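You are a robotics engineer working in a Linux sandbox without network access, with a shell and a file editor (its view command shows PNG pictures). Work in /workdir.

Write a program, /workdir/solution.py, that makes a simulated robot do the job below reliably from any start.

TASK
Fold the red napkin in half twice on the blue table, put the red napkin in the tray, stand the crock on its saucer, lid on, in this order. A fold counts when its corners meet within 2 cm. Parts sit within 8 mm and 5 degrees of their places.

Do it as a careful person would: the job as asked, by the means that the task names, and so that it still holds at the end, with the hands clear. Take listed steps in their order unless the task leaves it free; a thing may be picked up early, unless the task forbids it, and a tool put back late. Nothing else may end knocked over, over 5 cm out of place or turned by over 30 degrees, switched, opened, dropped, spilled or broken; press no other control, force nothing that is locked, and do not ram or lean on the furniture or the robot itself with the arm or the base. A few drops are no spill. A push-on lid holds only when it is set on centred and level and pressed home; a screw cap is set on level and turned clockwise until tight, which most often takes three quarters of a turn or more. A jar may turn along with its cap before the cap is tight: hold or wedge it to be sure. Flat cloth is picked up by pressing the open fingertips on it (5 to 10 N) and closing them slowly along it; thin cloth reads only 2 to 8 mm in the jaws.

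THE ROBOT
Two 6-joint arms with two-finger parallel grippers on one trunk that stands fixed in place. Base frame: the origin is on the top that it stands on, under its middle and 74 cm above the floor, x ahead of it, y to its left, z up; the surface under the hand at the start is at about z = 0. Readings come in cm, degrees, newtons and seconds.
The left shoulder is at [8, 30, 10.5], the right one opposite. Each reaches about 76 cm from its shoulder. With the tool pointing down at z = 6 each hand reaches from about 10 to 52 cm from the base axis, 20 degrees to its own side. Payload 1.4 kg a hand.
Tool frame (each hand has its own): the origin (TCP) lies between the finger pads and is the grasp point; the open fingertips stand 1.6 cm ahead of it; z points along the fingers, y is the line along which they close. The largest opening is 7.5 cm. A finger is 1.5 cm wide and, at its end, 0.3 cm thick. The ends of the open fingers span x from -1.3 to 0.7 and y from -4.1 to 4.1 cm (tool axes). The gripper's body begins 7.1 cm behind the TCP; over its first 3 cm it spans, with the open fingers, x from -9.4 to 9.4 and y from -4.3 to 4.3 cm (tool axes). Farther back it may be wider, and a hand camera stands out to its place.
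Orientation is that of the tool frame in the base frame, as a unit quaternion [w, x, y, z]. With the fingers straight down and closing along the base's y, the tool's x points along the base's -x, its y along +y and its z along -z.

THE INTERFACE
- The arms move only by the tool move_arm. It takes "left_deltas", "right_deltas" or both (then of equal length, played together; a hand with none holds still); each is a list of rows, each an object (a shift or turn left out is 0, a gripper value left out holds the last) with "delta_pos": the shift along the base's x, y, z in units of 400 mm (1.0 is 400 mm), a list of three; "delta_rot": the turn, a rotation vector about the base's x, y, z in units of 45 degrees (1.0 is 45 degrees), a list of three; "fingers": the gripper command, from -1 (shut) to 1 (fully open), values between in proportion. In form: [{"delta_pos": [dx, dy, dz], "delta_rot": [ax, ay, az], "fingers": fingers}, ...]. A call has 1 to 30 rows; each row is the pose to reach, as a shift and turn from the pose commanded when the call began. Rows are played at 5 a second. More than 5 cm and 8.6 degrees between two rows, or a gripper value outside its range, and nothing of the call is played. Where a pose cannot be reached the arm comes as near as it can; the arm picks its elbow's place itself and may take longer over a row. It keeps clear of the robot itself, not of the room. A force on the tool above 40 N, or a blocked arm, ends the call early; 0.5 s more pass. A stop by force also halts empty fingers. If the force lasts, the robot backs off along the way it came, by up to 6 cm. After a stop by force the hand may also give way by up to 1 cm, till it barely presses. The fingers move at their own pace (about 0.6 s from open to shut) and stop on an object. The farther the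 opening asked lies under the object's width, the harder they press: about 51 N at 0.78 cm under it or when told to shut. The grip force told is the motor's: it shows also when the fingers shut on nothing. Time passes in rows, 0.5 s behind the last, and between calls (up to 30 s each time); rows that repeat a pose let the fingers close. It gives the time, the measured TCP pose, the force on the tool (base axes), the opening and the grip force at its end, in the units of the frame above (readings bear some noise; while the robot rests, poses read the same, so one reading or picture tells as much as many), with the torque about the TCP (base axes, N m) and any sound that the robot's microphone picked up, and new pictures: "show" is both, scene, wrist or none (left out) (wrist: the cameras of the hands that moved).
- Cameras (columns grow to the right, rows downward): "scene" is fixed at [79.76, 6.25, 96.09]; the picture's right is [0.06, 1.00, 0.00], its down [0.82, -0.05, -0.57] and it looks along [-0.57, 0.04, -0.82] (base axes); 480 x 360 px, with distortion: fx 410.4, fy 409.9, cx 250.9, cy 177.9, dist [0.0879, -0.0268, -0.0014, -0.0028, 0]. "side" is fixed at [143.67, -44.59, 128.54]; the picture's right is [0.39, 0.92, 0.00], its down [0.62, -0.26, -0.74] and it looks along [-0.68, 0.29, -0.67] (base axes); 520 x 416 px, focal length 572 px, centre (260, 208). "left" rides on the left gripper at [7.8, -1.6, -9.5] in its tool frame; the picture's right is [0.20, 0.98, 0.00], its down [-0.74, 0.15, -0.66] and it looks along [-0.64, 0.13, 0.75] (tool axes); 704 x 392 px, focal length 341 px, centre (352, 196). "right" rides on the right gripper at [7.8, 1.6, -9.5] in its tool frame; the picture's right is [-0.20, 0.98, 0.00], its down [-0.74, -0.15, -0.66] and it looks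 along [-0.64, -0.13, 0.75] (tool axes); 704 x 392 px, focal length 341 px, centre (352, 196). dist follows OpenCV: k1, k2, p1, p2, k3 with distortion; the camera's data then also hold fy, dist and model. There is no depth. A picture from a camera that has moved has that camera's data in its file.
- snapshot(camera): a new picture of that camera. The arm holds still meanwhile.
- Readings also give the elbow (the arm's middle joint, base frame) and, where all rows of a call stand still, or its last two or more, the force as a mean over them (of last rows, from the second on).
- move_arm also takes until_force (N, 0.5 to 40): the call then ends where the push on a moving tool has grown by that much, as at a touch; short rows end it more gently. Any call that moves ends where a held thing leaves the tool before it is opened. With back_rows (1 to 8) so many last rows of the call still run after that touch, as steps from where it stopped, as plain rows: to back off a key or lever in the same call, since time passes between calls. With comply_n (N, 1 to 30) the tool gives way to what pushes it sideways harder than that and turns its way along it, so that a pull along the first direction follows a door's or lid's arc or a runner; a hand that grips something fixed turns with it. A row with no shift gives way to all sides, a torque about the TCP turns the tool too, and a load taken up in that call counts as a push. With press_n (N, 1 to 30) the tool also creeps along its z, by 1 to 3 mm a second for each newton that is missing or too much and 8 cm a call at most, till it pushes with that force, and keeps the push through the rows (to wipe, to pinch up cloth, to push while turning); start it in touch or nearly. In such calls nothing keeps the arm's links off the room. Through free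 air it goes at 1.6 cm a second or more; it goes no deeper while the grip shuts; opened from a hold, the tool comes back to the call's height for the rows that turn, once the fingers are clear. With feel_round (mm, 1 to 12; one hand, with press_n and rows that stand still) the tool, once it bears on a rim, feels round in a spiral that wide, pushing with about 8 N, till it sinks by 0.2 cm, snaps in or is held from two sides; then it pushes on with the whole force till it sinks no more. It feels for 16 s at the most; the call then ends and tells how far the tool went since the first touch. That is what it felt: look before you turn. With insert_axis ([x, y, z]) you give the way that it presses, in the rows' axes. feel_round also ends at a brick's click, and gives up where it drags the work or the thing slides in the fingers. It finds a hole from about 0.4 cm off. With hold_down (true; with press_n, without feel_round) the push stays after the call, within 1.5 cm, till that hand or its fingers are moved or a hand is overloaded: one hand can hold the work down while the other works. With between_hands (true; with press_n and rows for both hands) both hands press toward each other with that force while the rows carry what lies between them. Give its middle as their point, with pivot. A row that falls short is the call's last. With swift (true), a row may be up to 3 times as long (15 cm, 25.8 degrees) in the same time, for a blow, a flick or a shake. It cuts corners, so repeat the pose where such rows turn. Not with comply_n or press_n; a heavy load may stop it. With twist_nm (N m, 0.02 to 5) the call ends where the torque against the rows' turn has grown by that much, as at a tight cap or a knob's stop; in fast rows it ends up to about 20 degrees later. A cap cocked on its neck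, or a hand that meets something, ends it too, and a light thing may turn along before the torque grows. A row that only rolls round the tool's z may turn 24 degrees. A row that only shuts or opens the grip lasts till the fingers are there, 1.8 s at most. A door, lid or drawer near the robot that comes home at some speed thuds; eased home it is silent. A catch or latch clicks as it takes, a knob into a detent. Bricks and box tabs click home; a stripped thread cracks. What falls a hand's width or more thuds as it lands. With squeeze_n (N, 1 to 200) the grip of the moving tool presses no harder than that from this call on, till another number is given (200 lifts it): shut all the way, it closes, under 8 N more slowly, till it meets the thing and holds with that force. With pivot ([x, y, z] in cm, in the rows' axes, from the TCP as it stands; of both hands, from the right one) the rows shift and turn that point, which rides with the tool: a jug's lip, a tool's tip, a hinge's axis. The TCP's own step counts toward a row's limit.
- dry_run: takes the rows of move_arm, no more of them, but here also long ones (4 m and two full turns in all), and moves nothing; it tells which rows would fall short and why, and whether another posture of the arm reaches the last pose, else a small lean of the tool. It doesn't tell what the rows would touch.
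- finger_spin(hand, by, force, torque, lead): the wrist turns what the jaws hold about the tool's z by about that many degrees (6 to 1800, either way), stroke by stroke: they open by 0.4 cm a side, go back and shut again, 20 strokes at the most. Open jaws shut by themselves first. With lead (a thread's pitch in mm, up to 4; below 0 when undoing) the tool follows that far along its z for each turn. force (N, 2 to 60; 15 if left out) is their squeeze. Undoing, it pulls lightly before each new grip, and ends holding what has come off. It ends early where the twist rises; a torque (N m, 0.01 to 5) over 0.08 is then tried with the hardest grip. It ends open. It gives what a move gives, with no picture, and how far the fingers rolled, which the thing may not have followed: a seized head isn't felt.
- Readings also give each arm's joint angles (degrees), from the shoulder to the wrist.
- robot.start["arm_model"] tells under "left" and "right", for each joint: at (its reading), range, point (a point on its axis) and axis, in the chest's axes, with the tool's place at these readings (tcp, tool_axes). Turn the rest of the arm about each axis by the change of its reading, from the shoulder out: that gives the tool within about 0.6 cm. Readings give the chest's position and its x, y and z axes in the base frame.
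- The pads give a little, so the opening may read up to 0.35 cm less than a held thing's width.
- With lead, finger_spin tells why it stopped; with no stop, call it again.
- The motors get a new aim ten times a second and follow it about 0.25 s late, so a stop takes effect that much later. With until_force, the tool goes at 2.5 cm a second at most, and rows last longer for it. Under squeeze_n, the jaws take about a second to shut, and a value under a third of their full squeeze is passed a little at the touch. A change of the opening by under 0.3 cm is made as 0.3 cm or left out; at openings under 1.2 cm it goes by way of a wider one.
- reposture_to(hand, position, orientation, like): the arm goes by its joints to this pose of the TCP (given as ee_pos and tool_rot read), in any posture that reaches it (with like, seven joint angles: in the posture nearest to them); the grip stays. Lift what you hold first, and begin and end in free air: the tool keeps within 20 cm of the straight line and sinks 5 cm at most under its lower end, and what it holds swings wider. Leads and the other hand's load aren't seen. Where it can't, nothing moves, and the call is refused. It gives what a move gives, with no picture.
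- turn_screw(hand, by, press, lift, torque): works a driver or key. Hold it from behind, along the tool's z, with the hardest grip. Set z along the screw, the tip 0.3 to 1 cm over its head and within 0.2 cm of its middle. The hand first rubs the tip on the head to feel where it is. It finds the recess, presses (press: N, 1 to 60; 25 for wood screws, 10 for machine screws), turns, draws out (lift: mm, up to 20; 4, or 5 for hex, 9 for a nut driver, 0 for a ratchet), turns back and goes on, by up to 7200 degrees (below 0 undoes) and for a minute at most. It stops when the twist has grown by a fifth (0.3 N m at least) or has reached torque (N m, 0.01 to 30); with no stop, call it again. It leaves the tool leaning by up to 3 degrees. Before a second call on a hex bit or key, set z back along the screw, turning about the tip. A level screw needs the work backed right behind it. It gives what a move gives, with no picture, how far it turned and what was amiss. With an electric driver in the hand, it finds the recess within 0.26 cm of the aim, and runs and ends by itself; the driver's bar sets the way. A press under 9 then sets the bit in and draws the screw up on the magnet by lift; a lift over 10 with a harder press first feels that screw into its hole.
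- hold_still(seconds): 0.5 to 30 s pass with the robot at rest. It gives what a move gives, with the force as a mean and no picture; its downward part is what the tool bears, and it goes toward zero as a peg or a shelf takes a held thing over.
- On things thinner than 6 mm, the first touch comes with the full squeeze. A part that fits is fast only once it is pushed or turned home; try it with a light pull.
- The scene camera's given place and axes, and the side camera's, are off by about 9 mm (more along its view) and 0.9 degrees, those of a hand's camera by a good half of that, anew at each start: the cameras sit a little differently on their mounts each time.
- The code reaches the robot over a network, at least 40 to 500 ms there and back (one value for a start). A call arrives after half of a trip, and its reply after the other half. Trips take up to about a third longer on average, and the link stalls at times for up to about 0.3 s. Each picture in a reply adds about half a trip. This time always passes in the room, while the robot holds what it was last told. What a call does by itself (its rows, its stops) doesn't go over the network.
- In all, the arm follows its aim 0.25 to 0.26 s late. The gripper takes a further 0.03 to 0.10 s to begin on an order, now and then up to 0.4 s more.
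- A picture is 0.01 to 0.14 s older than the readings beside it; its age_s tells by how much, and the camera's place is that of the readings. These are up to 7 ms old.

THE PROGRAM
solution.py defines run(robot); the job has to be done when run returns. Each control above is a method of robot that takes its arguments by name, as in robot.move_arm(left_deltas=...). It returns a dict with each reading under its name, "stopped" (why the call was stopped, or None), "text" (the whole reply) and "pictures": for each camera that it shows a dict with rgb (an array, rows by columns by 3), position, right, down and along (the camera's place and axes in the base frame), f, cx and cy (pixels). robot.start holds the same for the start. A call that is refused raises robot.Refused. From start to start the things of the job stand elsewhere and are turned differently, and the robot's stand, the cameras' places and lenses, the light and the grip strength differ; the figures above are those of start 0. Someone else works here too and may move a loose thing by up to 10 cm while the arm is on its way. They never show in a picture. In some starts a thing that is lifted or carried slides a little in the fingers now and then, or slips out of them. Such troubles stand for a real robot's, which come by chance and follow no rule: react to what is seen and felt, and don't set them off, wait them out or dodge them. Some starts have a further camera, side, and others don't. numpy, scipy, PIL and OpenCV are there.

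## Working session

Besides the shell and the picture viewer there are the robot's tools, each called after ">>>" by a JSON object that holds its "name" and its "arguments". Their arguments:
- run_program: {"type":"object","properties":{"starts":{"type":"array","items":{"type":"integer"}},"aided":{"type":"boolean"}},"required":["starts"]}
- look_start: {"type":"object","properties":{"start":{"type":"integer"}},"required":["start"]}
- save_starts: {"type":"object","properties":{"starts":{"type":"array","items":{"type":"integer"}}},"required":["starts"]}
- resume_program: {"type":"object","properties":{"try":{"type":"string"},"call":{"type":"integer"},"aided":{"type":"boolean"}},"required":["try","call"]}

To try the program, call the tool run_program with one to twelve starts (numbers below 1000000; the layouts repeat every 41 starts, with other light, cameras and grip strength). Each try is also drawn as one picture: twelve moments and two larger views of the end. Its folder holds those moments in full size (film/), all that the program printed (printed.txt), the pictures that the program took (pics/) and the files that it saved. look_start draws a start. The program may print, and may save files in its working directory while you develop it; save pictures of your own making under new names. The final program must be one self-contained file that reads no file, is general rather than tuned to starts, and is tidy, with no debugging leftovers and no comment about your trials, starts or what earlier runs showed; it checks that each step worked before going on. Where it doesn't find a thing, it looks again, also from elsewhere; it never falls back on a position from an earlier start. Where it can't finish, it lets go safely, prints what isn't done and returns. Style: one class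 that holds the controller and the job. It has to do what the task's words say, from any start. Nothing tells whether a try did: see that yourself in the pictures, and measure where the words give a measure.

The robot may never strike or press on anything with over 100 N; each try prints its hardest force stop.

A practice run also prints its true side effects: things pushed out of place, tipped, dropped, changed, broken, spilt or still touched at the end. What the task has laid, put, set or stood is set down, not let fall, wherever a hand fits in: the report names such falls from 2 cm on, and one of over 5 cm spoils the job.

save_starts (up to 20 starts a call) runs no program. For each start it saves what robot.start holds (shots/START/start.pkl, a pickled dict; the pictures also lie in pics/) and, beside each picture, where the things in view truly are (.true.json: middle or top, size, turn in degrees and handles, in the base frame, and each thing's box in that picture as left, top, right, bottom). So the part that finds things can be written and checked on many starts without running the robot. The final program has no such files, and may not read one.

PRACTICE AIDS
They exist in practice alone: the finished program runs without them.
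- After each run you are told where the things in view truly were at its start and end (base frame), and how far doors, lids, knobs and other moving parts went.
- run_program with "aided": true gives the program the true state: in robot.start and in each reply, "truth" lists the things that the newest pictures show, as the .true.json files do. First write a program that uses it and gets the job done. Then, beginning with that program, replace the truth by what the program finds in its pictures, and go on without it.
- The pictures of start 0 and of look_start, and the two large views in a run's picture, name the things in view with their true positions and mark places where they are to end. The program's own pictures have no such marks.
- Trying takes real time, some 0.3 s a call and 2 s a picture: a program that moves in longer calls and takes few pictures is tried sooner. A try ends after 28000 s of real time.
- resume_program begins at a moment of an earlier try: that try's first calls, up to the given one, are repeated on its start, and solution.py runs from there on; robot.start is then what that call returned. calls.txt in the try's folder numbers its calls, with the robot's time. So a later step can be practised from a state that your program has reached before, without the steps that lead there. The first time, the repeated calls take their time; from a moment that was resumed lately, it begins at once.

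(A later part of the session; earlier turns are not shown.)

```bash
cd /workdir; for d in runs/060_*; do echo "== $d"; grep " P \| X \|Error\|WATCH" $d/log.txt | sed 's/  */ /g; s/\[ /[/g; s/ \]/]/g; s/^\[[0-9]* //; s/ P / /' | cut -c1-130; done
```

```text
== runs/060_start1846
378s] doubled folded 1.1 [-0.2 0.7 1.4 0.5] [-0.3 0.3 0.1 0.1]
387s] doubled mapped 1.1 [-0.2 0.7 1.4 0.5] [-0.3 0.3 0.1 0.1]
419s] doubled mapped 0.7 [-0.3 0.3 0.7 0.1] [-0.3 0.1 0.1 0.1]
419s] misfit 0 [0.08 -0.48] sides [15.8 32.1 15.8 29.4] ragged 0.6
419s] misfit 3 [-0.34 -0.25] sides [15.8 32.1 15.8 29.4] ragged 0.6
454s] doubled mapped 0.6 [-0.2 0.2 0.6 0.1] [-0.4 0.1 0.1 0.1]
454s] misfit 0 [0.16 -0.57] sides [15.6 32.2 15.9 29.5] ragged 0.6
454s] misfit 3 [-0.32 -0.25] sides [15.6 32.2 15.9 29.5] ragged 0.6
490s] doubled mapped 0.6 [-0.3 0.2 0.6 0.1] [-0.4 0.1 0.1 0.1]
490s] misfit 0 [0.36 -0.49] sides [15.8 32. 15.8 29.3] ragged 0.7
490s] misfit 3 [-0.29 -0.24] sides [15.8 32. 15.8 29.3] ragged 0.7
490s] tug doubled [-0.5 0.36]
528s] doubled mapped 0.9 [-0.4 0.4 0.8 0.1] [-0.3 0.2 0.1 0.1]
528s] misfit 0 [0.17 0.13] sides [15.5 31.8 15.8 30.5] ragged 0.4
528s] misfit 3 [-0.39 0.23] sides [15.5 31.8 15.8 30.5] ragged 0.4
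560s] quartered unstroked 1.8 [-0.1 0.1 0.] [-1.6 -0.7 0.4] [-0.6 -0.5 1.3] A z 0.1 top 2.4
572s] quartered unstroked 1.8 [-0.1 0.2 0.] [-1.6 -0.7 0.2] [-0.4 -1. 0.7] A z 0.1 top 2.1
588s] quartered mapped 1.8 [-0.1 0.1 0.] [-1.6 -0.7 0.2] [-0.5 -1.1 0.7] A z 0.1 top 2.1
588s] misfit 0 [0.62 -0.84] sides [16.2 16.8 16.1 15.7] ragged 1.1
588s] tug quartered [-0.74 -0.73]
619s] quartered mapped 1.5 [-0.2 0.2 0.] [-1.3 -0.3 0.2] [-0. -0.4 1.] A z 0.1 top 2.1
619s] misfit 0 [-0.62 3.71] sides [15.9 16.9 15.8 15.3] ragged 1.1
619s] tug quartered [3.66 0.86]
== runs/060_start1849
252s] doubled folded 0.9 [-0.3 0.2 1.1 0.3] [0.3 0. 0.2 0.1]
278s] doubled mapped 0.9 [-0.1 0.3 1. 0.2] [0.4 0. 0.2 0.1]
304s] doubled mapped 0.8 [-0.2 0.3 1. 0.3] [0.3 0. 0.2 0.1]
333s] doubled mapped 0.9 [-0.1 0.3 1.1 0.3] [0.3 0.1 0.2 0.1]
353s] doubled mapped 0.4 [-0.1 0.2 0.4 0.1] [0.4 -0.1 0.1 0.1]
353s] misfit 0 [-0.01 0.19] sides [15.5 31.7 16. 30.9] ragged 0.5
353s] misfit 3 [0.11 -0.08] sides [15.5 31.7 16. 30.9] ragged 0.5
381s] quartered unstroked 9.1 [0.4 -0.3 0.] [-3.2 0.3 0.7] [4.2 4.3 3.9] A z 0.1 top 4.0
392s] quartered unstroked 3.8 [0.4 -0.3 0.] [-3.1 0.3 1.1] [-2. 1. 1.8] A z 0.1 top 1.9
407s] quartered mapped 3.7 [0.4 -0.3 0.] [-3.2 -0.1 0.3] [-2.4 0.1 0.9] A z 0.1 top 1.9
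407s] misfit 0 [-0.16 -0.06] sides [15.9 17.6 16.1 17.] ragged 1.2
407s] quartered unstroked 3.7 [0.4 -0.3 0.] [-3.2 -0.1 0.3] [-2.4 0.1 0.9] A z 0.1 top 1.9
427s] quartered mapped 3.7 [0.4 -0.3 0.] [-3.2 -0.2 0.2] [-2.4 -0.1 0.8] A z 0.1 top 1.9
427s] misfit 0 [-0.81 -0.09] sides [15.7 17.6 16.2 18.] ragged 1.1
427s] tug quartered [-0.28 0.77]
456s] quartered mapped 3.5 [0.4 -0.3 0.] [-3.1 -0.2 0.4] [-0.6 0.4 0.9] A z 0.1 top 2.1
456s] misfit 0 [-1.91 0.88] sides [15.3 17.7 16.1 17.5] ragged 1.5
456s] tug quartered [0.49 2.05]
483s] quartered mapped 5.8 [0.2 -0.4 0.] [-3.2 -0.3 0.3] [2.5 -0. 0.5] A z 0.1 top 3.5
483s] misfit 0 [-1.63 0.91] sides [15.2 17.3 16.1 17.2] ragged 1.7
483s] tug quartered [0.55 1.78]
506s] quartered mapped 6.7 [0.2 -0.2 0.] [-0.6 0.1 2.5] [5.6 -0.9 0.3] A z 0.1 top 3.3
506s] misfit 0 None sides [15.9 14. 16.1 16.1] ragged 1.3
506s] quartered unstroked 6.7 [0.2 -0.2 0.] [-0.6 0.1 2.5] [5.6 -0.9 0.3] A z 0.1 top 3.3
523s] quartered mapped 7.5 [0.2 -0.2 0.] [-2. -0.5 0.8] [5.5 -0.8 0.2] A z 0.1 top 3.4
523s] misfit 0 None sides [16.2 14. 16. 16.8] ragged 1.0
523s] X fold_again the napkin's corners do not meet
== runs/060_start1851
176s] WATCH {'crock': array([13.96, -1.84, 0.])}
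224s] X lay_out the napkin slipped out of the fingers
224s] X open_out the napkin slipped out of the fingers
224s] X spread the napkin slipped out of the fingers
== runs/060_start1852
== runs/060_start1855
545s] doubled folded 3.1 [1.2 2.8 1. 0.4] [-0.1 0.4 0.9 0.1]
573s] doubled mapped 3.2 [1.1 2.9 1. 0.4] [-0.2 0.4 0.9 0.1]
593s] doubled mapped 3.5 [1.4 3.2 1. 0.4] [-0.1 0.4 0.9 0.1]
620s] doubled mapped 2.6 [0.7 2. 1.7 0.2] [0.1 0.3 0.6 0.1]
620s] misfit 0 [-0.01 0.64] sides [15.7 32. 16.1 30.4] ragged 0.7
620s] misfit 3 [0.28 0.24] sides [15.7 32. 16.1 30.4] ragged 0.7
== runs/060_start1861
426s] doubled folded 3.9 [0.6 3.5 2. 0.3] [0.2 -0.3 0.5 0.7]
453s] doubled mapped 4.2 [0.5 3.8 1.8 0.1] [0.4 -0.3 0.5 0.7]
478s] doubled mapped 4.1 [0.3 3.9 1.4 0.1] [0.5 -0.2 0.4 0.6]
478s] misfit 0 [-0.27 2.43] sides [16.8 31.5 15.4 30.6] ragged 0.9
478s] misfit 3 [0.4 -0.79] sides [16.8 31.5 15.4 30.6] ragged 0.9
478s] tug doubled [2.2 -1.06]
512s] doubled mapped 3.1 [1. 2.8 1.3 0.5] [0.4 -0.2 0.4 0.5]
512s] misfit 0 [6.06 0.77] sides [15.7 31.7 15.9 30.] ragged 0.5
512s] misfit 3 [-0.17 -0.15] sides [15.7 31.7 15.9 30.] ragged 0.5
512s] tug doubled [3.31 5.13]
550s] doubled mapped 3.0 [0.3 2.8 1.4 0.5] [1.2 -0.8 0.2 0.7]
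550s] misfit 0 [-0.63 2.44] sides [15.5 30.4 16. 31.3] ragged 1.0
550s] misfit 3 [1.2 -0.19] sides [15.5 30.4 16. 31.3] ragged 1.0
550s] tug doubled [2.01 -1.53]
582s] doubled mapped 3.2 [1.2 2.9 1.2 0.6] [1.3 -0.7 0.2 0.7]
582s] misfit 0 [1.85 3.65] sides [15.8 30.4 15.9 29.9] ragged 0.5
582s] misfit 3 [1.17 -0.7] sides [15.8 30.4 15.9 29.9] ragged 0.5
582s] tug doubled [4.09 -0.13]
620s] doubled mapped 1.9 [-0.2 1.8 1.2 0.6] [0.9 -0.8 0.1 0.8]
620s] misfit 0 [1.29 0.56] sides [15. 30.7 16.4 31.5] ragged 0.5
620s] misfit 3 [0.67 0.] sides [15. 30.7 16.4 31.5] ragged 0.5
620s] tug doubled [1.18 0.77]
== runs/060_start1862
491s] X fold_once the napkin was not taken by its corners
== runs/060_start1868
262s] doubled folded 2.0 [-0.4 -0.2 0.1 0.1] [0.3 0.5 2. 0.1]
286s] doubled mapped 2.1 [-0.3 -0.1 0.1 0.1] [0.1 0.8 2. 0.1]
307s] doubled mapped 1.3 [-0.3 -0.1 0.1 0.1] [0.1 0.2 1.4 0.1]
307s] misfit 0 [-0.01 -0.03] sides [15.3 31.9 16. 31.2] ragged 0.5
307s] misfit 3 [0.01 -0.24] sides [15.3 31.9 16. 31.2] ragged 0.5
338s] quartered unstroked 3.5 [0. -0.3 0.1] [-2.9 1.3 1.3] [-0.5 2.3 0.2] A z 0.1 top 3.7
350s] quartered unstroked 3.0 [0. -0.2 0.] [-2.7 0.1 1.3] [-0.4 1.2 0.2] A z 0.1 top 3.2
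364s] quartered mapped 3.1 [0.1 -0.3 0.] [-2.7 -0.1 1.2] [-0.7 0.8 0.3] A z 0.1 top 3.3
364s] misfit 0 [-0.88 1.47] sides [15.9 15.9 16.1 17.] ragged 2.0
364s] tug quartered [1.56 0.71]
386s] quartered mapped 2.6 [0.2 -0.4 0.1] [-2.1 -0.4 1.4] [-0.1 0.2 0.4] A z 0.1 top 3.4
386s] misfit 0 [-1.32 1.11] sides [16.2 13.5 16.4 17.8] ragged 0.7
386s] tug quartered [1.25 1.18]
406s] quartered mapped 2.6 [0.3 -0.6 0.] [-2. -1.1 1.1] [-0.2 -0.6 0.4] A z 0.1 top 3.3
406s] misfit 0 [-1.78 1.19] sides [16.3 13.6 16.6 17.9] ragged 0.6
406s] tug quartered [1.35 1.67]
427s] quartered mapped 3.3 [0.2 -0.6 0.] [-2.2 -1.2 1.1] [1.1 -1. 1.2] A z 0.1 top 3.2
427s] misfit 0 [-1.43 0.97] sides [16.2 13.7 16.7 17.8] ragged 0.7
427s] tug quartered [1.06 1.37]
446s] quartered mapped 4.3 [0.4 -0.4 0.2] [-0. -1.4 1.5] [3.8 -1.7 1.3] A z 0.1 top 3.2
446s] misfit 0 [-1.12 1.04] sides [16.4 14.1 16.9 16.8] ragged 0.5
446s] tug quartered [0.95 1.19]
468s] quartered mapped 5.3 [0. -0.6 0.3] [1.4 -2.6 1.3] [4.7 -1.7 1.6] A z 0.1 top 3.2
468s] misfit 0 [0.03 0.69] sides [17.5 14.3 17.5 17.3] ragged 0.9
468s] X fold_again the napkin's corners do not meet
== runs/060_start1871
288s] doubled folded 1.2 [0.1 0.3 0.2 0.1] [-0.1 0.4 1.2 0.1]
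314s] doubled mapped 1.3 [0.1 0.2 0.2 0.1] [-0.1 0.6 1.2 0.1]
337s] doubled mapped 0.8 [0.1 0.2 0.2 0.1] [-0.7 0.2 0.3 0.1]
337s] misfit 0 [0.08 -0.1] sides [16.1 32.1 15.7 31.2] ragged 0.7
337s] misfit 3 [-0.08 0.17] sides [16.1 32.1 15.7 31.2] ragged 0.7
362s] quartered unstroked 1.7 [-0.7 0.2 0.] [-1.3 0.2 1.1] [-0.5 -0.3 0.8] A z 0.1 top 1.8
371s] quartered unstroked 1.7 [-0.6 0.2 0.] [-1.2 0.2 1.2] [-0.5 -0.4 0.9] A z 0.1 top 1.7
382s] quartered mapped 1.7 [-0.7 0.3 0.] [-1.4 0.2 0.9] [-0.7 -0.4 0.8] A z 0.1 top 1.7
382s] misfit 0 [0.39 -0.19] sides [16.3 16.4 15.9 15.7] ragged 0.6
401s] tray pinched 1.7 [-0.6 0.3 0.] [-1.3 0.3 1.] [-0.7 -0.4 0.8] A z 0.1 top 4.2
425s] tray mapped 1.7 [-0.5 0.3 0.] [-1.2 0.4 1.1] [-0.7 -0. 1.] A z 0.7 top 3.4
430s] tray mapped 1.7 [-0.5 0.3 0.] [-1.2 0.4 1.1] [-0.7 -0. 1.] A z 0.7 top 3.4
430s] misfit 0 [0.31 -0.05] sides [15.7 14.9 14.5 16.1] ragged 0.5
== runs/060_start1874
427s] doubled folded 0.5 [-0.3 0.4 0.1 0.1] [0.4 -0.3 0.2 0.3]
455s] doubled mapped 0.7 [-0.4 0.6 0.1 0.1] [0.5 -0.2 0.2 0.3]
481s] doubled mapped 0.5 [-0.2 0.4 0.1 0.1] [0.4 -0.3 0.1 0.1]
481s] misfit 0 [-0.14 0.2] sides [15.9 32.2 15.7 30.7] ragged 0.4
481s] misfit 3 [0.02 -0.68] sides [15.9 32.2 15.7 30.7] ragged 0.4
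511s] quartered unstroked 2.3 [0.3 -0.3 0.1] [-1. 0.8 1.6] [0.6 0.7 1.8] A z 0.1 top 2.3
522s] quartered unstroked 2.2 [0.4 -0.3 0.] [-1. 0.7 1.4] [0.3 0.5 1.5] A z 0.1 top 2.0
541s] quartered mapped 2.2 [0.4 -0.3 0.] [-1. 0.7 1.4] [0.2 0.4 1.5] A z 0.1 top 2.0
541s] misfit 0 [0.97 0.26] sides [15.9 15.4 16.3 16.6] ragged 0.5
541s] tug quartered [-0.01 -1.]
570s] quartered mapped 3.4 [0.3 -0.2 0.] [-2.1 2.1 1.] [-1.2 0.7 1.5] A z 0.1 top 2.1
570s] misfit 0 [-0.21 0.37] sides [14.9 15.7 16.3 15.8] ragged 0.6
598s] tray pinched 3.3 [0.3 -0.2 0.] [-2.2 1.7 0.9] [-1.4 0.4 1.2] A z 0.1 top 3.9
620s] tray mapped 3.3 [0.3 0.1 0.1] [-2.2 2.2 0.8] [-1.3 0.7 1.1] A z 0.7 top 3.3
630s] tray mapped 3.3 [0.3 0.1 0.1] [-2.2 2.2 0.8] [-1.3 0.7 1.1] A z 0.7 top 3.3
630s] misfit 0 [0.98 0.44] sides [16.1 13.4 14.6 17.] ragged 1.0
630s] tug tray [0.44 -0.97]
== runs/060_start1878
== runs/060_start1882
335s] doubled folded 2.0 [-0.2 0.9 0.4 0.1] [-0.8 1.9 0.7 0.8]
367s] doubled mapped 2.1 [-0.1 0.8 0.4 0.1] [-0.8 1.9 0.6 0.8]
398s] doubled mapped 1.7 [-0.2 0.7 0.5 0.1] [-0.6 1.7 0.6 0.7]
398s] misfit 0 [0.15 0.32] sides [15.7 32. 16.4 29.7] ragged 0.6
398s] misfit 3 [-0.33 1.54] sides [15.7 32. 16.4 29.7] ragged 0.6
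398s] tug doubled [1.49 0.51]
438s] doubled mapped 2.0 [-0.4 0.8 0.3 0.1] [0.6 1.8 0.5 0.7]
438s] misfit 0 [0.07 0.61] sides [15.9 31.8 16.1 30.6] ragged 0.5
438s] misfit 3 [0.03 4.89] sides [15.9 31.8 16.1 30.6] ragged 0.5
438s] tug doubled [4.85 0.68]
478s] doubled mapped 1.3 [-0.6 0.8 0.1 0.1] [0.6 1.2 0.5 0.6]
478s] misfit 0 [0.17 0.6] sides [15.8 31.3 15. 31.1] ragged 0.5
478s] misfit 3 [0.27 3.96] sides [15.8 31.3 15. 31.1] ragged 0.5
478s] tug doubled [3.82 1.1]
517s] doubled mapped 1.6 [-1. 0.8 0.1 0.1] [1.5 0.4 0.2 0.5]
517s] misfit 0 [-0.83 0.37] sides [15.8 31.2 15.7 32.9] ragged 0.9
517s] misfit 3 None sides [15.8 31.2 15.7 32.9] ragged 0.9
533s] doubled mapped 1.6 [-1. 0.8 0.1 0.1] [1.5 0.4 0.2 0.5]
533s] misfit 0 [0.19 0.25] sides [15.6 31.9 15.3 32.2] ragged 1.1
533s] misfit 3 None sides [15.6 31.9 15.3 32.2] ragged 1.1
570s] doubled mapped 1.6 [-0.9 0.9 0.1 0.1] [1.6 0. -0.1 0.]
570s] misfit 0 [-1.27 0.34] sides [15.5 31.6 15.6 32.8] ragged 1.1
570s] misfit 3 [2.56 0.74] sides [15.5 31.6 15.6 32.8] ragged 1.1
570s] X square_up the napkin's corners do not meet
```

```bash
cd /workdir; tail -12 runs/060_start1878/log.txt | cut -c1-220; tail -5 runs/060_start1878/printed.txt; tail -3 runs/060_start1878/calls.txt | cut -c1-300; for s in 1851 1852 1862; do echo "=== $s"; grep -v "nap \|errors\|joint 6" runs/060_start$s/log.txt | sed 's/  */ /g; s/\[ /[/g; s/ \]/]/g; s/, /,/g; s/box .* sides/sides/; s/ y \[.* w / w /' | cut -c1-140 | head -110; done
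```

```text
[21 28s] errors [ 0.15  0.64  0.22 -2.44 -1.12 -2.15 -0.27  0.55 -0.23  0.29 -0.02 -0.12  0.08 -0.01 -0.1 ] [ 0.01  0.2  -0.3   1.12  0.77  4.69  0.12 -0.24  0.01 -0.32 -0.39  0.18  0.02  0.02  0.04]
[21 28s] place err saucer [0.  0.1] lid [ 0.03 -0.08] crock [-0.1  -0.13] tray [-0.15  0.15] yaw 0.26793935622694076
[21 28s] zone [35. 10.  0.] 0.0 left ()
[21 28s] > spread
[28 38s]  map area 247 box [[39.4, 4.1], [21.3, 13.2], [15.0, -2.3], [23.7, -12.6]] sides [20.23 16.74 13.48 22.98] blunt [1.98 5.15 1.48 0.02] ragged 6.69
[28 38s]     nap  [[33.5, -3.6, 0.5], [31.6, 5.0, 0.1], [20.6, 8.1, 0.8], [26.7, -6.5, 1.7]] 0.24 6.2 sides 8.8 15.8 | 11.4 7.5 diag 17.4 12.6
[28 38s]  > draw_out shape247
32 45.9 s move_arm
33 47.6 s move_arm
34 49.9 s move_arm
=== 1851
[21 23s] place err saucer [-0.03 0.02] lid [0.09 0.01] crock [0.03 0.06] tray [0.2 0.21] yaw -0.2793559480924665
[21 23s] zone [35. -20. 0.] 5.0 right ()
[21 23s] > spread
[26 33s] map area 204 sides [15.72 17.13 15.28 16.66] blunt [2.36 1.14 1.47 5.86] ragged 5.28
[26 33s] > draw_out shape204
[33 47s] pinch left [27.5,43.5] at [27.07 41.68 -0.16] op 4.0 w 0.19 corner 1 at 2.4
[35 55s] let_go {'left': '[35.6,-23.1,4.6]'}
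[44 70s] map area 224 sides [19.6 19.21 12.25 13.46] blunt [3.07 1.02 1.78 0.13] ragged 1.43
[50 80s] pinch right [38.9,-25.1] at [38.24 -23.27 -0.05] op 4.0 w 0.16 corner 1 at 3.2
[60 100s] map area 709 sides [25.98 54.45 14.23 42.07] blunt [8.44 4.03 4.88 0.17] ragged 6.17
[65 112s] pinch left [28.5,-4.0] at [29.1 -5.99 0.18] op 4.0 w 0.18 corner 3 at 0.3
[65 112s] > open_out
[65 112s] > lay_out
[70 121s] moved soup crock [18.5,-1.3,3.3] [14.2,-2.1,3.3] tilt 0
[70 125s] < lay_out 39.56
[70 125s] let_go {'right': '[23.0,-40.8,3.5]'}
[76 132s] map area 604 sides [25.97 26.67 30.21 31.34] blunt [0.52 12.25 3.5 1.1] ragged 9.23
[82 143s] pinch right [40.2,-20.2] at [38.35 -20.41 -0.12] op 4.0 w 0.16 corner 0 at 1.5
[82 143s] > lay_out
[87 158s] < lay_out 26.40
[87 158s] let_go {'right': '[22.4,-33.8,1.6]'}
[95 169s] map area 843 sides [26.54 31.09 26.76 31.12] blunt [0.21 0.23 0.3 0.09] ragged 1.18
[95 169s] let_go {'left': '[20.5,-8.8,2.4]'}
[101 176s] WATCH {'crock': array([13.96,-1.84,0.])}
[103 181s] map area 853 sides [26.93 33.07 25.95 31.59] blunt [0.09 1.02 0.88 0.81] ragged 1.21
[103 181s] zone [35. -20.5 0.] 0.0 right ()
[112 194s] map area 841 sides [27.22 32.05 25.96 31.13] blunt [0.25 1.26 1.05 0.19] ragged 0.86
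[119 208s] pinch left [44.1,-5.8] at [42.12 -5.51 0.26] op 4.0 w 0.13 corner 2 at 0.5
[125 219s] pinch right [45.5,-32.9] at [43.89 -32.64 -0.11] op 4.0 w 0.16 corner 1 at 2.2
[125 219s] > open_out
[125 219s] > lay_out
[126 219s] ! move_arm ['stopped in row 17 (left hand): the held thing left the tool; the commanded pose is now the measured one']
[126 224s] X lay_out the napkin slipped out of the fingers
[126 224s] X open_out the napkin slipped out of the fingers
[126 224s] X spread the napkin slipped out of the fingers
[126 224s] > put_down
[127 227s] let_go {'left': '[30.3,-10.1,3.5]','right': '[30.5,-31.4,3.6]'}
[130 231s] real 825
=== 1852
[21 24s] place err saucer [-0. 0.] lid [0.18 0.01] crock [0.14 0.1] tray [-0.26 -0.04] yaw -0.0416146875077029
[21 24s] zone [38. 16.5 0.] 0.0 left ()
[21 24s] > spread
[26 32s] map area 269 sides [15.52 23.33 20.23 31.73] blunt [1.26 6.46 0.92 13.76] ragged 6.37
[26 32s] > draw_out shape269
[33 44s] pinch left [29.1,0.9] at [29.38 2.58 0.04] op 4.0 w 0.15 corner 3 at 0.4
[41 61s] map area 484 sides [15.73 37.51 17.33 38.58] blunt [8.08 1.39 6.43 4.24] ragged 5.31
[47 72s] pinch right [36.9,3.2] at [36.66 5.29 0.4] op 4.0 w 0.22 corner 1 at 0.3
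[47 72s] > open_out
[47 72s] > lay_out
[53 86s] < lay_out 40.39
[53 86s] let_go {'left': '[24.4,36.4,3.6]'}
[59 92s] map area 697 sides [46.02 41.25 29.15 27.36] blunt [2.58 29.98 0.33 0.32] ragged 13.31
[65 104s] pinch left [44.5,15.9] at [42.76 16.17 -0.09] op 4.0 w 0.15 corner 0 at 1.2
[65 104s] > lay_out
[70 118s] < lay_out 29.86
[70 118s] let_go {'left': '[24.5,31.1,1.7]'}
[71 118s] moved tray [38.0,45.0,1.1] [38.1,45.3,1.1] tilt 0
[78 130s] map area 804 sides [26.31 30.23 26.47 32.01] blunt [0.72 0.37 2.4 0.29] ragged 2.49
[78 130s] let_go {'right': '[24.4,2.4,2.2]'}
[87 143s] map area 839 sides [26.66 31.65 25.66 32.42] blunt [0.37 0.86 0.38 0.17] ragged 0.62
[87 143s] > take_side {r:([22.2,1.9] [0.7,0.7]) l:([22.5,31.6] [0.7,-0.7])}
[93 164s] pinch right [22.2,1.9] at [23.7 3.46 0.49] op 4.0 w 0.19 corner 1 at 2.3
[93 164s] pinch left [22.5,31.6] at [23.96 30.28 0.11] op 4.0 w 0.15 corner 0 at 2.6
[93 164s] > lay_out
[98 177s] < lay_out 31.07
[98 177s] let_go {'left': '[24.5,31.3,1.6]','right': '[24.9,2.4,1.8]'}
[106 188s] map area 820 sides [26.4 32.36 26.67 29.53] blunt [0.1 0.83 0.06 0.2] ragged 0.60
[106 188s] > take_side {r:([24.9,1.3] [0.6,0.8]) l:([22.5,31.5] [0.7,-0.7])}
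[112 209s] pinch right [24.9,1.3] at [26.3 2.95 0.42] op 4.0 w 0.15 corner 1 at 2.1
[112 209s] pinch left [22.5,31.5] at [23.94 30.24 0.08] op 4.0 w 0.15 corner 0 at 3.1
[112 209s] > lay_out
[117 222s] < lay_out 30.66
[117 222s] let_go {'left': '[24.6,31.1,1.6]','right': '[24.5,2.5,1.8]'}
[125 233s] map area 823 sides [26.65 32.28 26.64 29.63] blunt [0.14 1.27 0.23 0.15] ragged 0.88
[125 233s] > take_side {r:([24.6,1.5] [0.6,0.8]) l:([22.7,31.3] [0.7,-0.7])}
[131 253s] pinch right [24.6,1.5] at [26.04 3.12 0.44] op 4.0 w 0.15 corner 1 at 2.1
[131 253s] pinch left [22.7,31.3] at [24.2 29.91 0.08] op 4.0 w 0.22 corner 0 at 3.2
[131 253s] > lay_out
[136 266s] < lay_out 30.52
[136 266s] let_go {'left': '[24.4,31.1,1.7]','right': '[24.7,2.4,1.7]'}
[137 266s] ! move_arm ["right hand out of reach,approached as far as the arm can: row 1 (row 1: the arm can't take that pose from this postu
[144 277s] map area 822 sides [26.56 31.87 26.62 30.04] blunt [0.17 0.77 0.22 0.13] ragged 0.38
[144 277s] > take_side {r:([23.9,2.2] [0.7,0.7]) l:([23.0,31.8] [0.7,-0.7])}
[150 294s] pinch right [23.9,2.2] at [25.35 3.73 0.47] op 4.0 w 0.15 corner 1 at 2.2
[150 294s] pinch left [23.0,31.8] at [24.2 30.31 0.15] op 4.0 w 0.19 corner 0 at 3.4
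[150 294s] > lay_out
[155 306s] < lay_out 29.52
[155 306s] let_go {'left': '[24.7,30.5,1.7]','right': '[24.6,3.1,1.9]'}
[156 306s] ! move_arm ["right hand out of reach,approached as far as the arm can: row 1 (row 1: the arm can't take that pose from this postu
[163 318s] map area 822 sides [26.22 31.65 26.89 30.27] blunt [0.17 1.17 0.24 0.36] ragged 0.62
[163 318s] > take_side {r:([24.5,2.2] [0.7,0.7]) l:([24.0,31.4] [0.8,-0.6])}
[169 326s] moved tray [38.3,45.2,1.1] [38.7,45.0,1.1] tilt 0
[170 335s] pinch right [24.5,2.2] at [26.05 3.72 0.47] op 4.0 w 0.15 corner 1 at 3.4
[170 335s] pinch left [24.0,31.4] at [25.71 30.29 0.09] op 4.0 w 0.19 corner 0 at 2.8
[170 335s] > lay_out
[175 348s] < lay_out 30.34
[175 348s] let_go {'left': '[24.6,31.0,1.5]','right': '[24.6,2.5,1.9]'}
[183 359s] map area 838 sides [26.75 31.6 26.7 31.06] blunt [0.22 0.44 0.32 0.03] ragged 0.32
[183 359s] > take_side {r:([23.4,1.7] [0.7,0.7]) l:([22.7,31.3] [0.7,-0.7])}
[189 370s] pinch right [23.4,1.7] at [24.81 3.22 0.46] op 4.0 w 0.15 corner 1 at 2.7
[189 370s] pinch left [22.7,31.3] at [24.3 30.12 0.1] op 4.0 w 0.19 corner 0 at 3.5
[189 370s] > lay_out
[194 383s] < lay_out 29.98
[194 383s] let_go {'left': '[24.8,30.9,1.5]','right': '[24.6,2.5,1.7]'}
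[202 394s] map area 829 sides [26.63 31.03 26.75 30.98] blunt [0.23 0.15 0.41 0.25] ragged 0.39
[202 394s] > take_side {r:([23.4,2.2] [0.7,0.7]) l:([22.7,31.6] [0.7,-0.7])}
[208 410s] pinch right [23.4,2.2] at [24.75 3.85 0.46] op 4.0 w 0.19 corner 1 at 2.2
[208 410s] pinch left [22.7,31.6] at [24.25 30.3 0.1] op 4.0 w 0.19 corner 0 at 3.1
[208 410s] > lay_out
[213 424s] < lay_out 29.91
[213 424s] let_go {'left': '[24.5,31.0,1.6]','right': '[24.8,2.8,1.9]'}
[214 424s] ! move_arm ["right hand out of reach,approached as far as the arm can: row 1 (row 1: the arm can't take that pose from this postu
[221 435s] map area 831 sides [26.78 31.15 26.57 31.05] blunt [0.35 0.23 0.24 0.26] ragged 0.32
[221 435s] > take_side {r:([23.5,2.2] [0.7,0.7]) l:([22.7,31.6] [0.7,-0.7])}
[227 456s] pinch right [23.5,2.2] at [24.89 3.73 0.47] op 4.0 w 0.15 corner 1 at 2.8
[227 456s] pinch left [22.7,31.6] at [24.34 30.48 0.12] op 4.0 w 0.19 corner 0 at 2.9
[227 456s] > lay_out
[232 469s] < lay_out 30.04
[232 469s] let_go {'left': '[24.6,30.9,1.5]','right': '[24.5,2.7,1.9]'}
[240 480s] map area 832 sides [26.81 31.27 26.76 31.03] blunt [0.42 1.51 0.36 0.24] ragged 0.55
[240 480s] > take_side {r:([23.4,2.0] [0.7,0.7]) l:([23.7,30.6] [0.7,-0.7])}
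[246 497s] pinch right [23.4,2.0] at [24.76 3.4 0.46] op 4.0 w 0.15 corner 1 at 2.7
[246 497s] pinch left [23.7,30.6] at [25.45 29.57 0.06] op 4.0 w 0.19 corner 0 at 3.3
[246 497s] > lay_out
[251 510s] < lay_out 29.22
[251 510s] let_go {'left': '[24.7,30.6,1.6]','right': '[24.6,3.2,1.9]'}
[259 522s] map area 815 sides [26.53 31.37 26.68 29.67] blunt [0.13 0.29 0.38 0.31] ragged 0.38
[259 522s] > take_side {r:([23.6,2.5] [0.6,0.8]) l:([22.2,32.1] [0.7,-0.7])}
[265 544s] pinch right [23.6,2.5] at [25.03 4.09 0.5] op 4.0 w 0.15 corner 1 at 2.7
[265 544s] pinch left [22.2,32.1] at [23.84 30.75 0.11] op 4.0 w 0.19 corner 0 at 3.0
[265 544s] > lay_out
[270 558s] < lay_out 30.16
[270 558s] let_go {'left': '[24.5,31.1,1.7]','right': '[24.5,2.7,1.8]'}
[271 558s] ! move_arm ["right hand out of reach,approached as far as the arm can: row 1 (row 1: the arm can't take that pose from this postu
[278 569s] map area 831 sides [26.85 31.22 26.73 30.84] blunt [0.34 0.39 0.67 0.19] ragged 0.33
[278 569s] > take_side {r:([23.7,2.5] [0.7,0.7]) l:([22.7,31.6] [0.7,-0.7])}
[284 583s] pinch right [23.7,2.5] at [25.03 4.02 0.46] op 4.0 w 0.15 corner 1 at 2.3
[284 583s] pinch left [22.7,31.6] at [24.35 30.41 0.12] op 4.0 w 0.19 corner 0 at 3.0
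[284 583s] > lay_out
[289 598s] < lay_out 29.90
[289 598s] let_go {'left': '[24.7,31.0,1.5]','right': '[24.6,2.6,1.8]'}
[297 610s] map area 827 sides [26.55 31.22 26.8 31.] blunt [0.11 1.73 0.38 0.24] ragged 0.55
[297 610s] > take_side {r:([23.4,2.2] [0.7,0.7]) l:([24.4,31.5] [0.6,-0.8])}
[302 616s] moved tray [38.6,45.2,1.1] [38.5,45.7,1.1] tilt 0
[303 619s] pinch right [23.4,2.2] at [24.83 3.58 0.46] op 4.0 w 0.15 corner 1 at 2.7
[303 619s] pinch left [24.4,31.5] at [26.22 30.54 0.11] op 4.0 w 0.19 corner 0 at 2.5
[303 619s] > lay_out
[308 632s] < lay_out 29.93
[308 632s] let_go {'left': '[24.7,30.9,1.5]','right': '[24.7,2.6,1.8]'}
=== 1862
[21 25s] place err saucer [-0.15 0.02] lid [-0.05 -0.03] crock [0.09 -0.11] tray [-0.38 -0.04] yaw 0.2397767506142004
[21 25s] zone [33. -15.5 0.] 0.0 right ('crock',)
[21 25s] > make_way crock
[21 25s] > park crock 
[23 31s] locate crock right [20.83 -9.63 0.] err [0.23 -0.23] foot [0.0,6.5] tilt 0
[23 31s] > move crock [6.0,-12.5,0.0]
[25 34s] moved soup crock [20.6,-9.4,3.3] [14.8,-8.9,3.3] tilt 0
[37 49s] < move False
[45 58s] locate crock right [14.91 -9.16 0.] err [0.11 -0.26] foot [0.0,6.5] tilt 0
[45 58s] > move crock [6.0,-12.5,0.0]
[56 74s] moved soup crock [14.8,-8.9,3.3] [15.2,-9.0,3.5] tilt 4
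[57 76s] moved soup crock [15.2,-9.0,3.5] [15.0,-9.5,4.4] tilt 2
[58 77s] moved soup crock [15.0,-9.5,4.4] [15.4,-9.0,5.5] tilt 3
[59 78s] moved soup crock [15.4,-9.0,5.5] [6.6,-12.4,5.8] tilt 2
[61 81s] moved soup crock [6.5,-12.5,5.8] [6.3,-12.7,5.6] tilt 2
[62 82s] moved soup crock [6.3,-12.7,5.6] [6.2,-12.5,5.2] tilt 3
[63 84s] moved soup crock [6.2,-12.5,5.2] [6.2,-12.3,5.0] tilt 3
[65 85s] moved soup crock [6.2,-12.3,5.0] [6.2,-12.2,3.4] tilt 3
[65 88s] down right [7.83 -17.06 5.52] lag [0.27 -0.33 0.92] F [2.3,2.1,11.7] w 0.74
[65 88s] down [6.2,-12.2,3.4] [-0.1,7.0] 3
[68 93s] < move True
[68 93s] > spread
[71 96s] map area 205 sides [19.32 14.99 16.06 15.12] blunt [4.77 0.21 0.54 0.62] ragged 5.42
[71 96s] > draw_out shape205
[78 112s] pinch left [29.4,35.7] at [28.27 37.19 0.01] op 4.0 w 0.12 corner 0 at 0.7
[80 120s] let_go {'left': '[33.5,-18.7,4.4]'}
[89 136s] map area 189 sides [15.99 16.75 12.73 13.56] blunt [2.43 0.85 1.82 1.92] ragged 3.12
[95 147s] pinch right [26.6,-2.3] at [27.74 -3.85 0.17] op 4.0 w 0.14 corner 2 at 0.9
[103 166s] map area 344 sides [18.93 39.49 7.27 32.3] blunt [4.4 6.81 0.43 5.33] ragged 3.90
[111 181s] pinch left [33.9,-1.2] at [33.7 -3.5 0.15] op 4.0 w 0.24 corner 0 at 1.2
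[111 181s] > open_out
[111 181s] > lay_out
[117 196s] < lay_out 40.31
[117 196s] let_go {'right': '[19.8,-35.4,3.8]'}
[123 203s] map area 488 sides [13.65 31.81 24.45 33.4] blunt [3.47 1.08 3.23 4.65] ragged 4.12
[129 216s] pinch right [35.5,-17.0] at [33.7 -16.43 -0.08] op 4.0 w 0.19 corner 1 at 0.8
[129 216s] > lay_out
[135 232s] < lay_out 30.10
[135 232s] let_go {'right': '[20.4,-30.1,1.5]'}
[143 243s] map area 752 sides [22.95 31.19 26.38 30.85] blunt [0.53 2.32 0.25 0.31] ragged 1.95
[143 243s] let_go {'left': '[21.1,-1.3,2.1]'}
[153 260s] map area 754 sides [22.97 31.02 25.83 31.07] blunt [0.43 1.56 0.01 0.25] ragged 0.78
[153 260s] > take_side {l:([39.4,2.2] [-0.6,-0.8]) r:([43.0,-26.9] [-0.8,0.6])}
[160 278s] pinch left [39.4,2.2] at [37.59 1.93 0.03] op 4.0 w 0.17 corner 3 at 1.0
[160 278s] pinch right [43.0,-26.9] at [41.63 -25.57 -0.22] op 4.0 w 0.19 corner 2 at 1.3
[160 278s] > lay_out
[165 292s] < lay_out 31.59
[165 292s] let_go {'left': '[19.7,-0.5,2.1]','right': '[19.6,-30.9,1.5]'}
[173 302s] map area 975 sides [31.31 31.99 31.19 32.09] blunt [2.86 2.33 0.79 0.92] ragged 1.62
[173 302s] > take_side {l:([18.8,-1.1] [0.8,-0.6]) r:([18.4,-29.5] [0.7,0.7])}
[179 321s] pinch left [18.8,-1.1] at [20.44 -2.39 0.14] op 4.0 w 0.19 corner 3 at 1.4
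[179 321s] pinch right [18.4,-29.5] at [20.06 -28.28 0.01] op 4.0 w 0.17 corner 2 at 2.1
[179 321s] > lay_out
[184 334s] < lay_out 29.02
[184 334s] let_go {'left': '[19.5,-1.7,2.0]','right': '[19.5,-29.4,1.6]'}
[196 354s] map area 975 sides [30.59 31.64 31.83 31.54] blunt [1.44 1.45 0.6 0.9] ragged 1.18
[196 354s] > smooth (([46.4,1.8] [-0.7,-0.7]))
[203 369s] > smooth (([15.8,0.8] [0.7,-0.7]))
[217 394s] map area 953 sides [30.52 30.83 31.65 31.47] blunt [1.68 1.57 0.98 1.18] ragged 1.13
[217 394s] > smooth (([46.5,2.0] [-0.7,-0.7]))
[225 410s] > smooth (([16.0,0.1] [0.7,-0.7]))
[241 439s] map area 956 sides [29.9 30.68 32.64 31.36] blunt [1.23 1.48 0.9 1.32] ragged 0.90
[241 439s] < spread (shape956 [[46.2,2.0],[16.4,0.0],[16.4,-30.6],[49.0,-29.2]] {l:([18.4,-1.3] [0.7,-0.8]) r:([17.2,-29.1] [0.7,0.7])})
[241 439s] > fold_once [[46.2,2.0],[16.4,0.0],[16.4,-30.6],[49.0,-29.2]] {l:([18.4,-1.3] [0.7,-0.8]) r:([17.2,-29.1] [0.7,0.7])}
[243 443s] > take_side {l:([18.4,-1.3] [0.7,-0.8]) r:([17.2,-29.1] [0.7,0.7])}
[249 456s] pinch left [18.4,-1.3] at [19.78 -2.61 0.11] op 4.0 w 0.19 corner 3 at 1.2
[249 456s] pinch right [17.2,-29.1] at [19.19 -28.36 0.24] op 4.0 w 0.0 corner 2 at 3.1
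[249 456s] let_go {'right': '[17.4,-28.9,2.2]'}
[255 461s] map area 904 sides [31.7 32.78 30.85 29.09] blunt [1.01 3.98 1.39 0.6] ragged 4.42
[261 473s] pinch right [18.5,-28.6] at [20.1 -27.49 0.12] op 4.0 w 0.0 corner 2 at 5.5
[261 473s] let_go {'right': '[20.1,-26.7,1.9]'}
[267 479s] map area 917 sides [31.67 32.23 30.5 30.33] blunt [1.04 4. 1.27 0.33] ragged 4.08
[273 491s] pinch right [16.6,-27.9] at [18.96 -26.75 0.3] op 5.0 w 0.19 corner 2 at 1.2
[273 491s] X fold_once the napkin was not taken by its corners
[273 491s] > put_down
[273 491s] let_go {'left': '[18.5,-1.0,1.6]','right': '[19.3,-25.8,2.2]'}
[276 495s] real 1386
```

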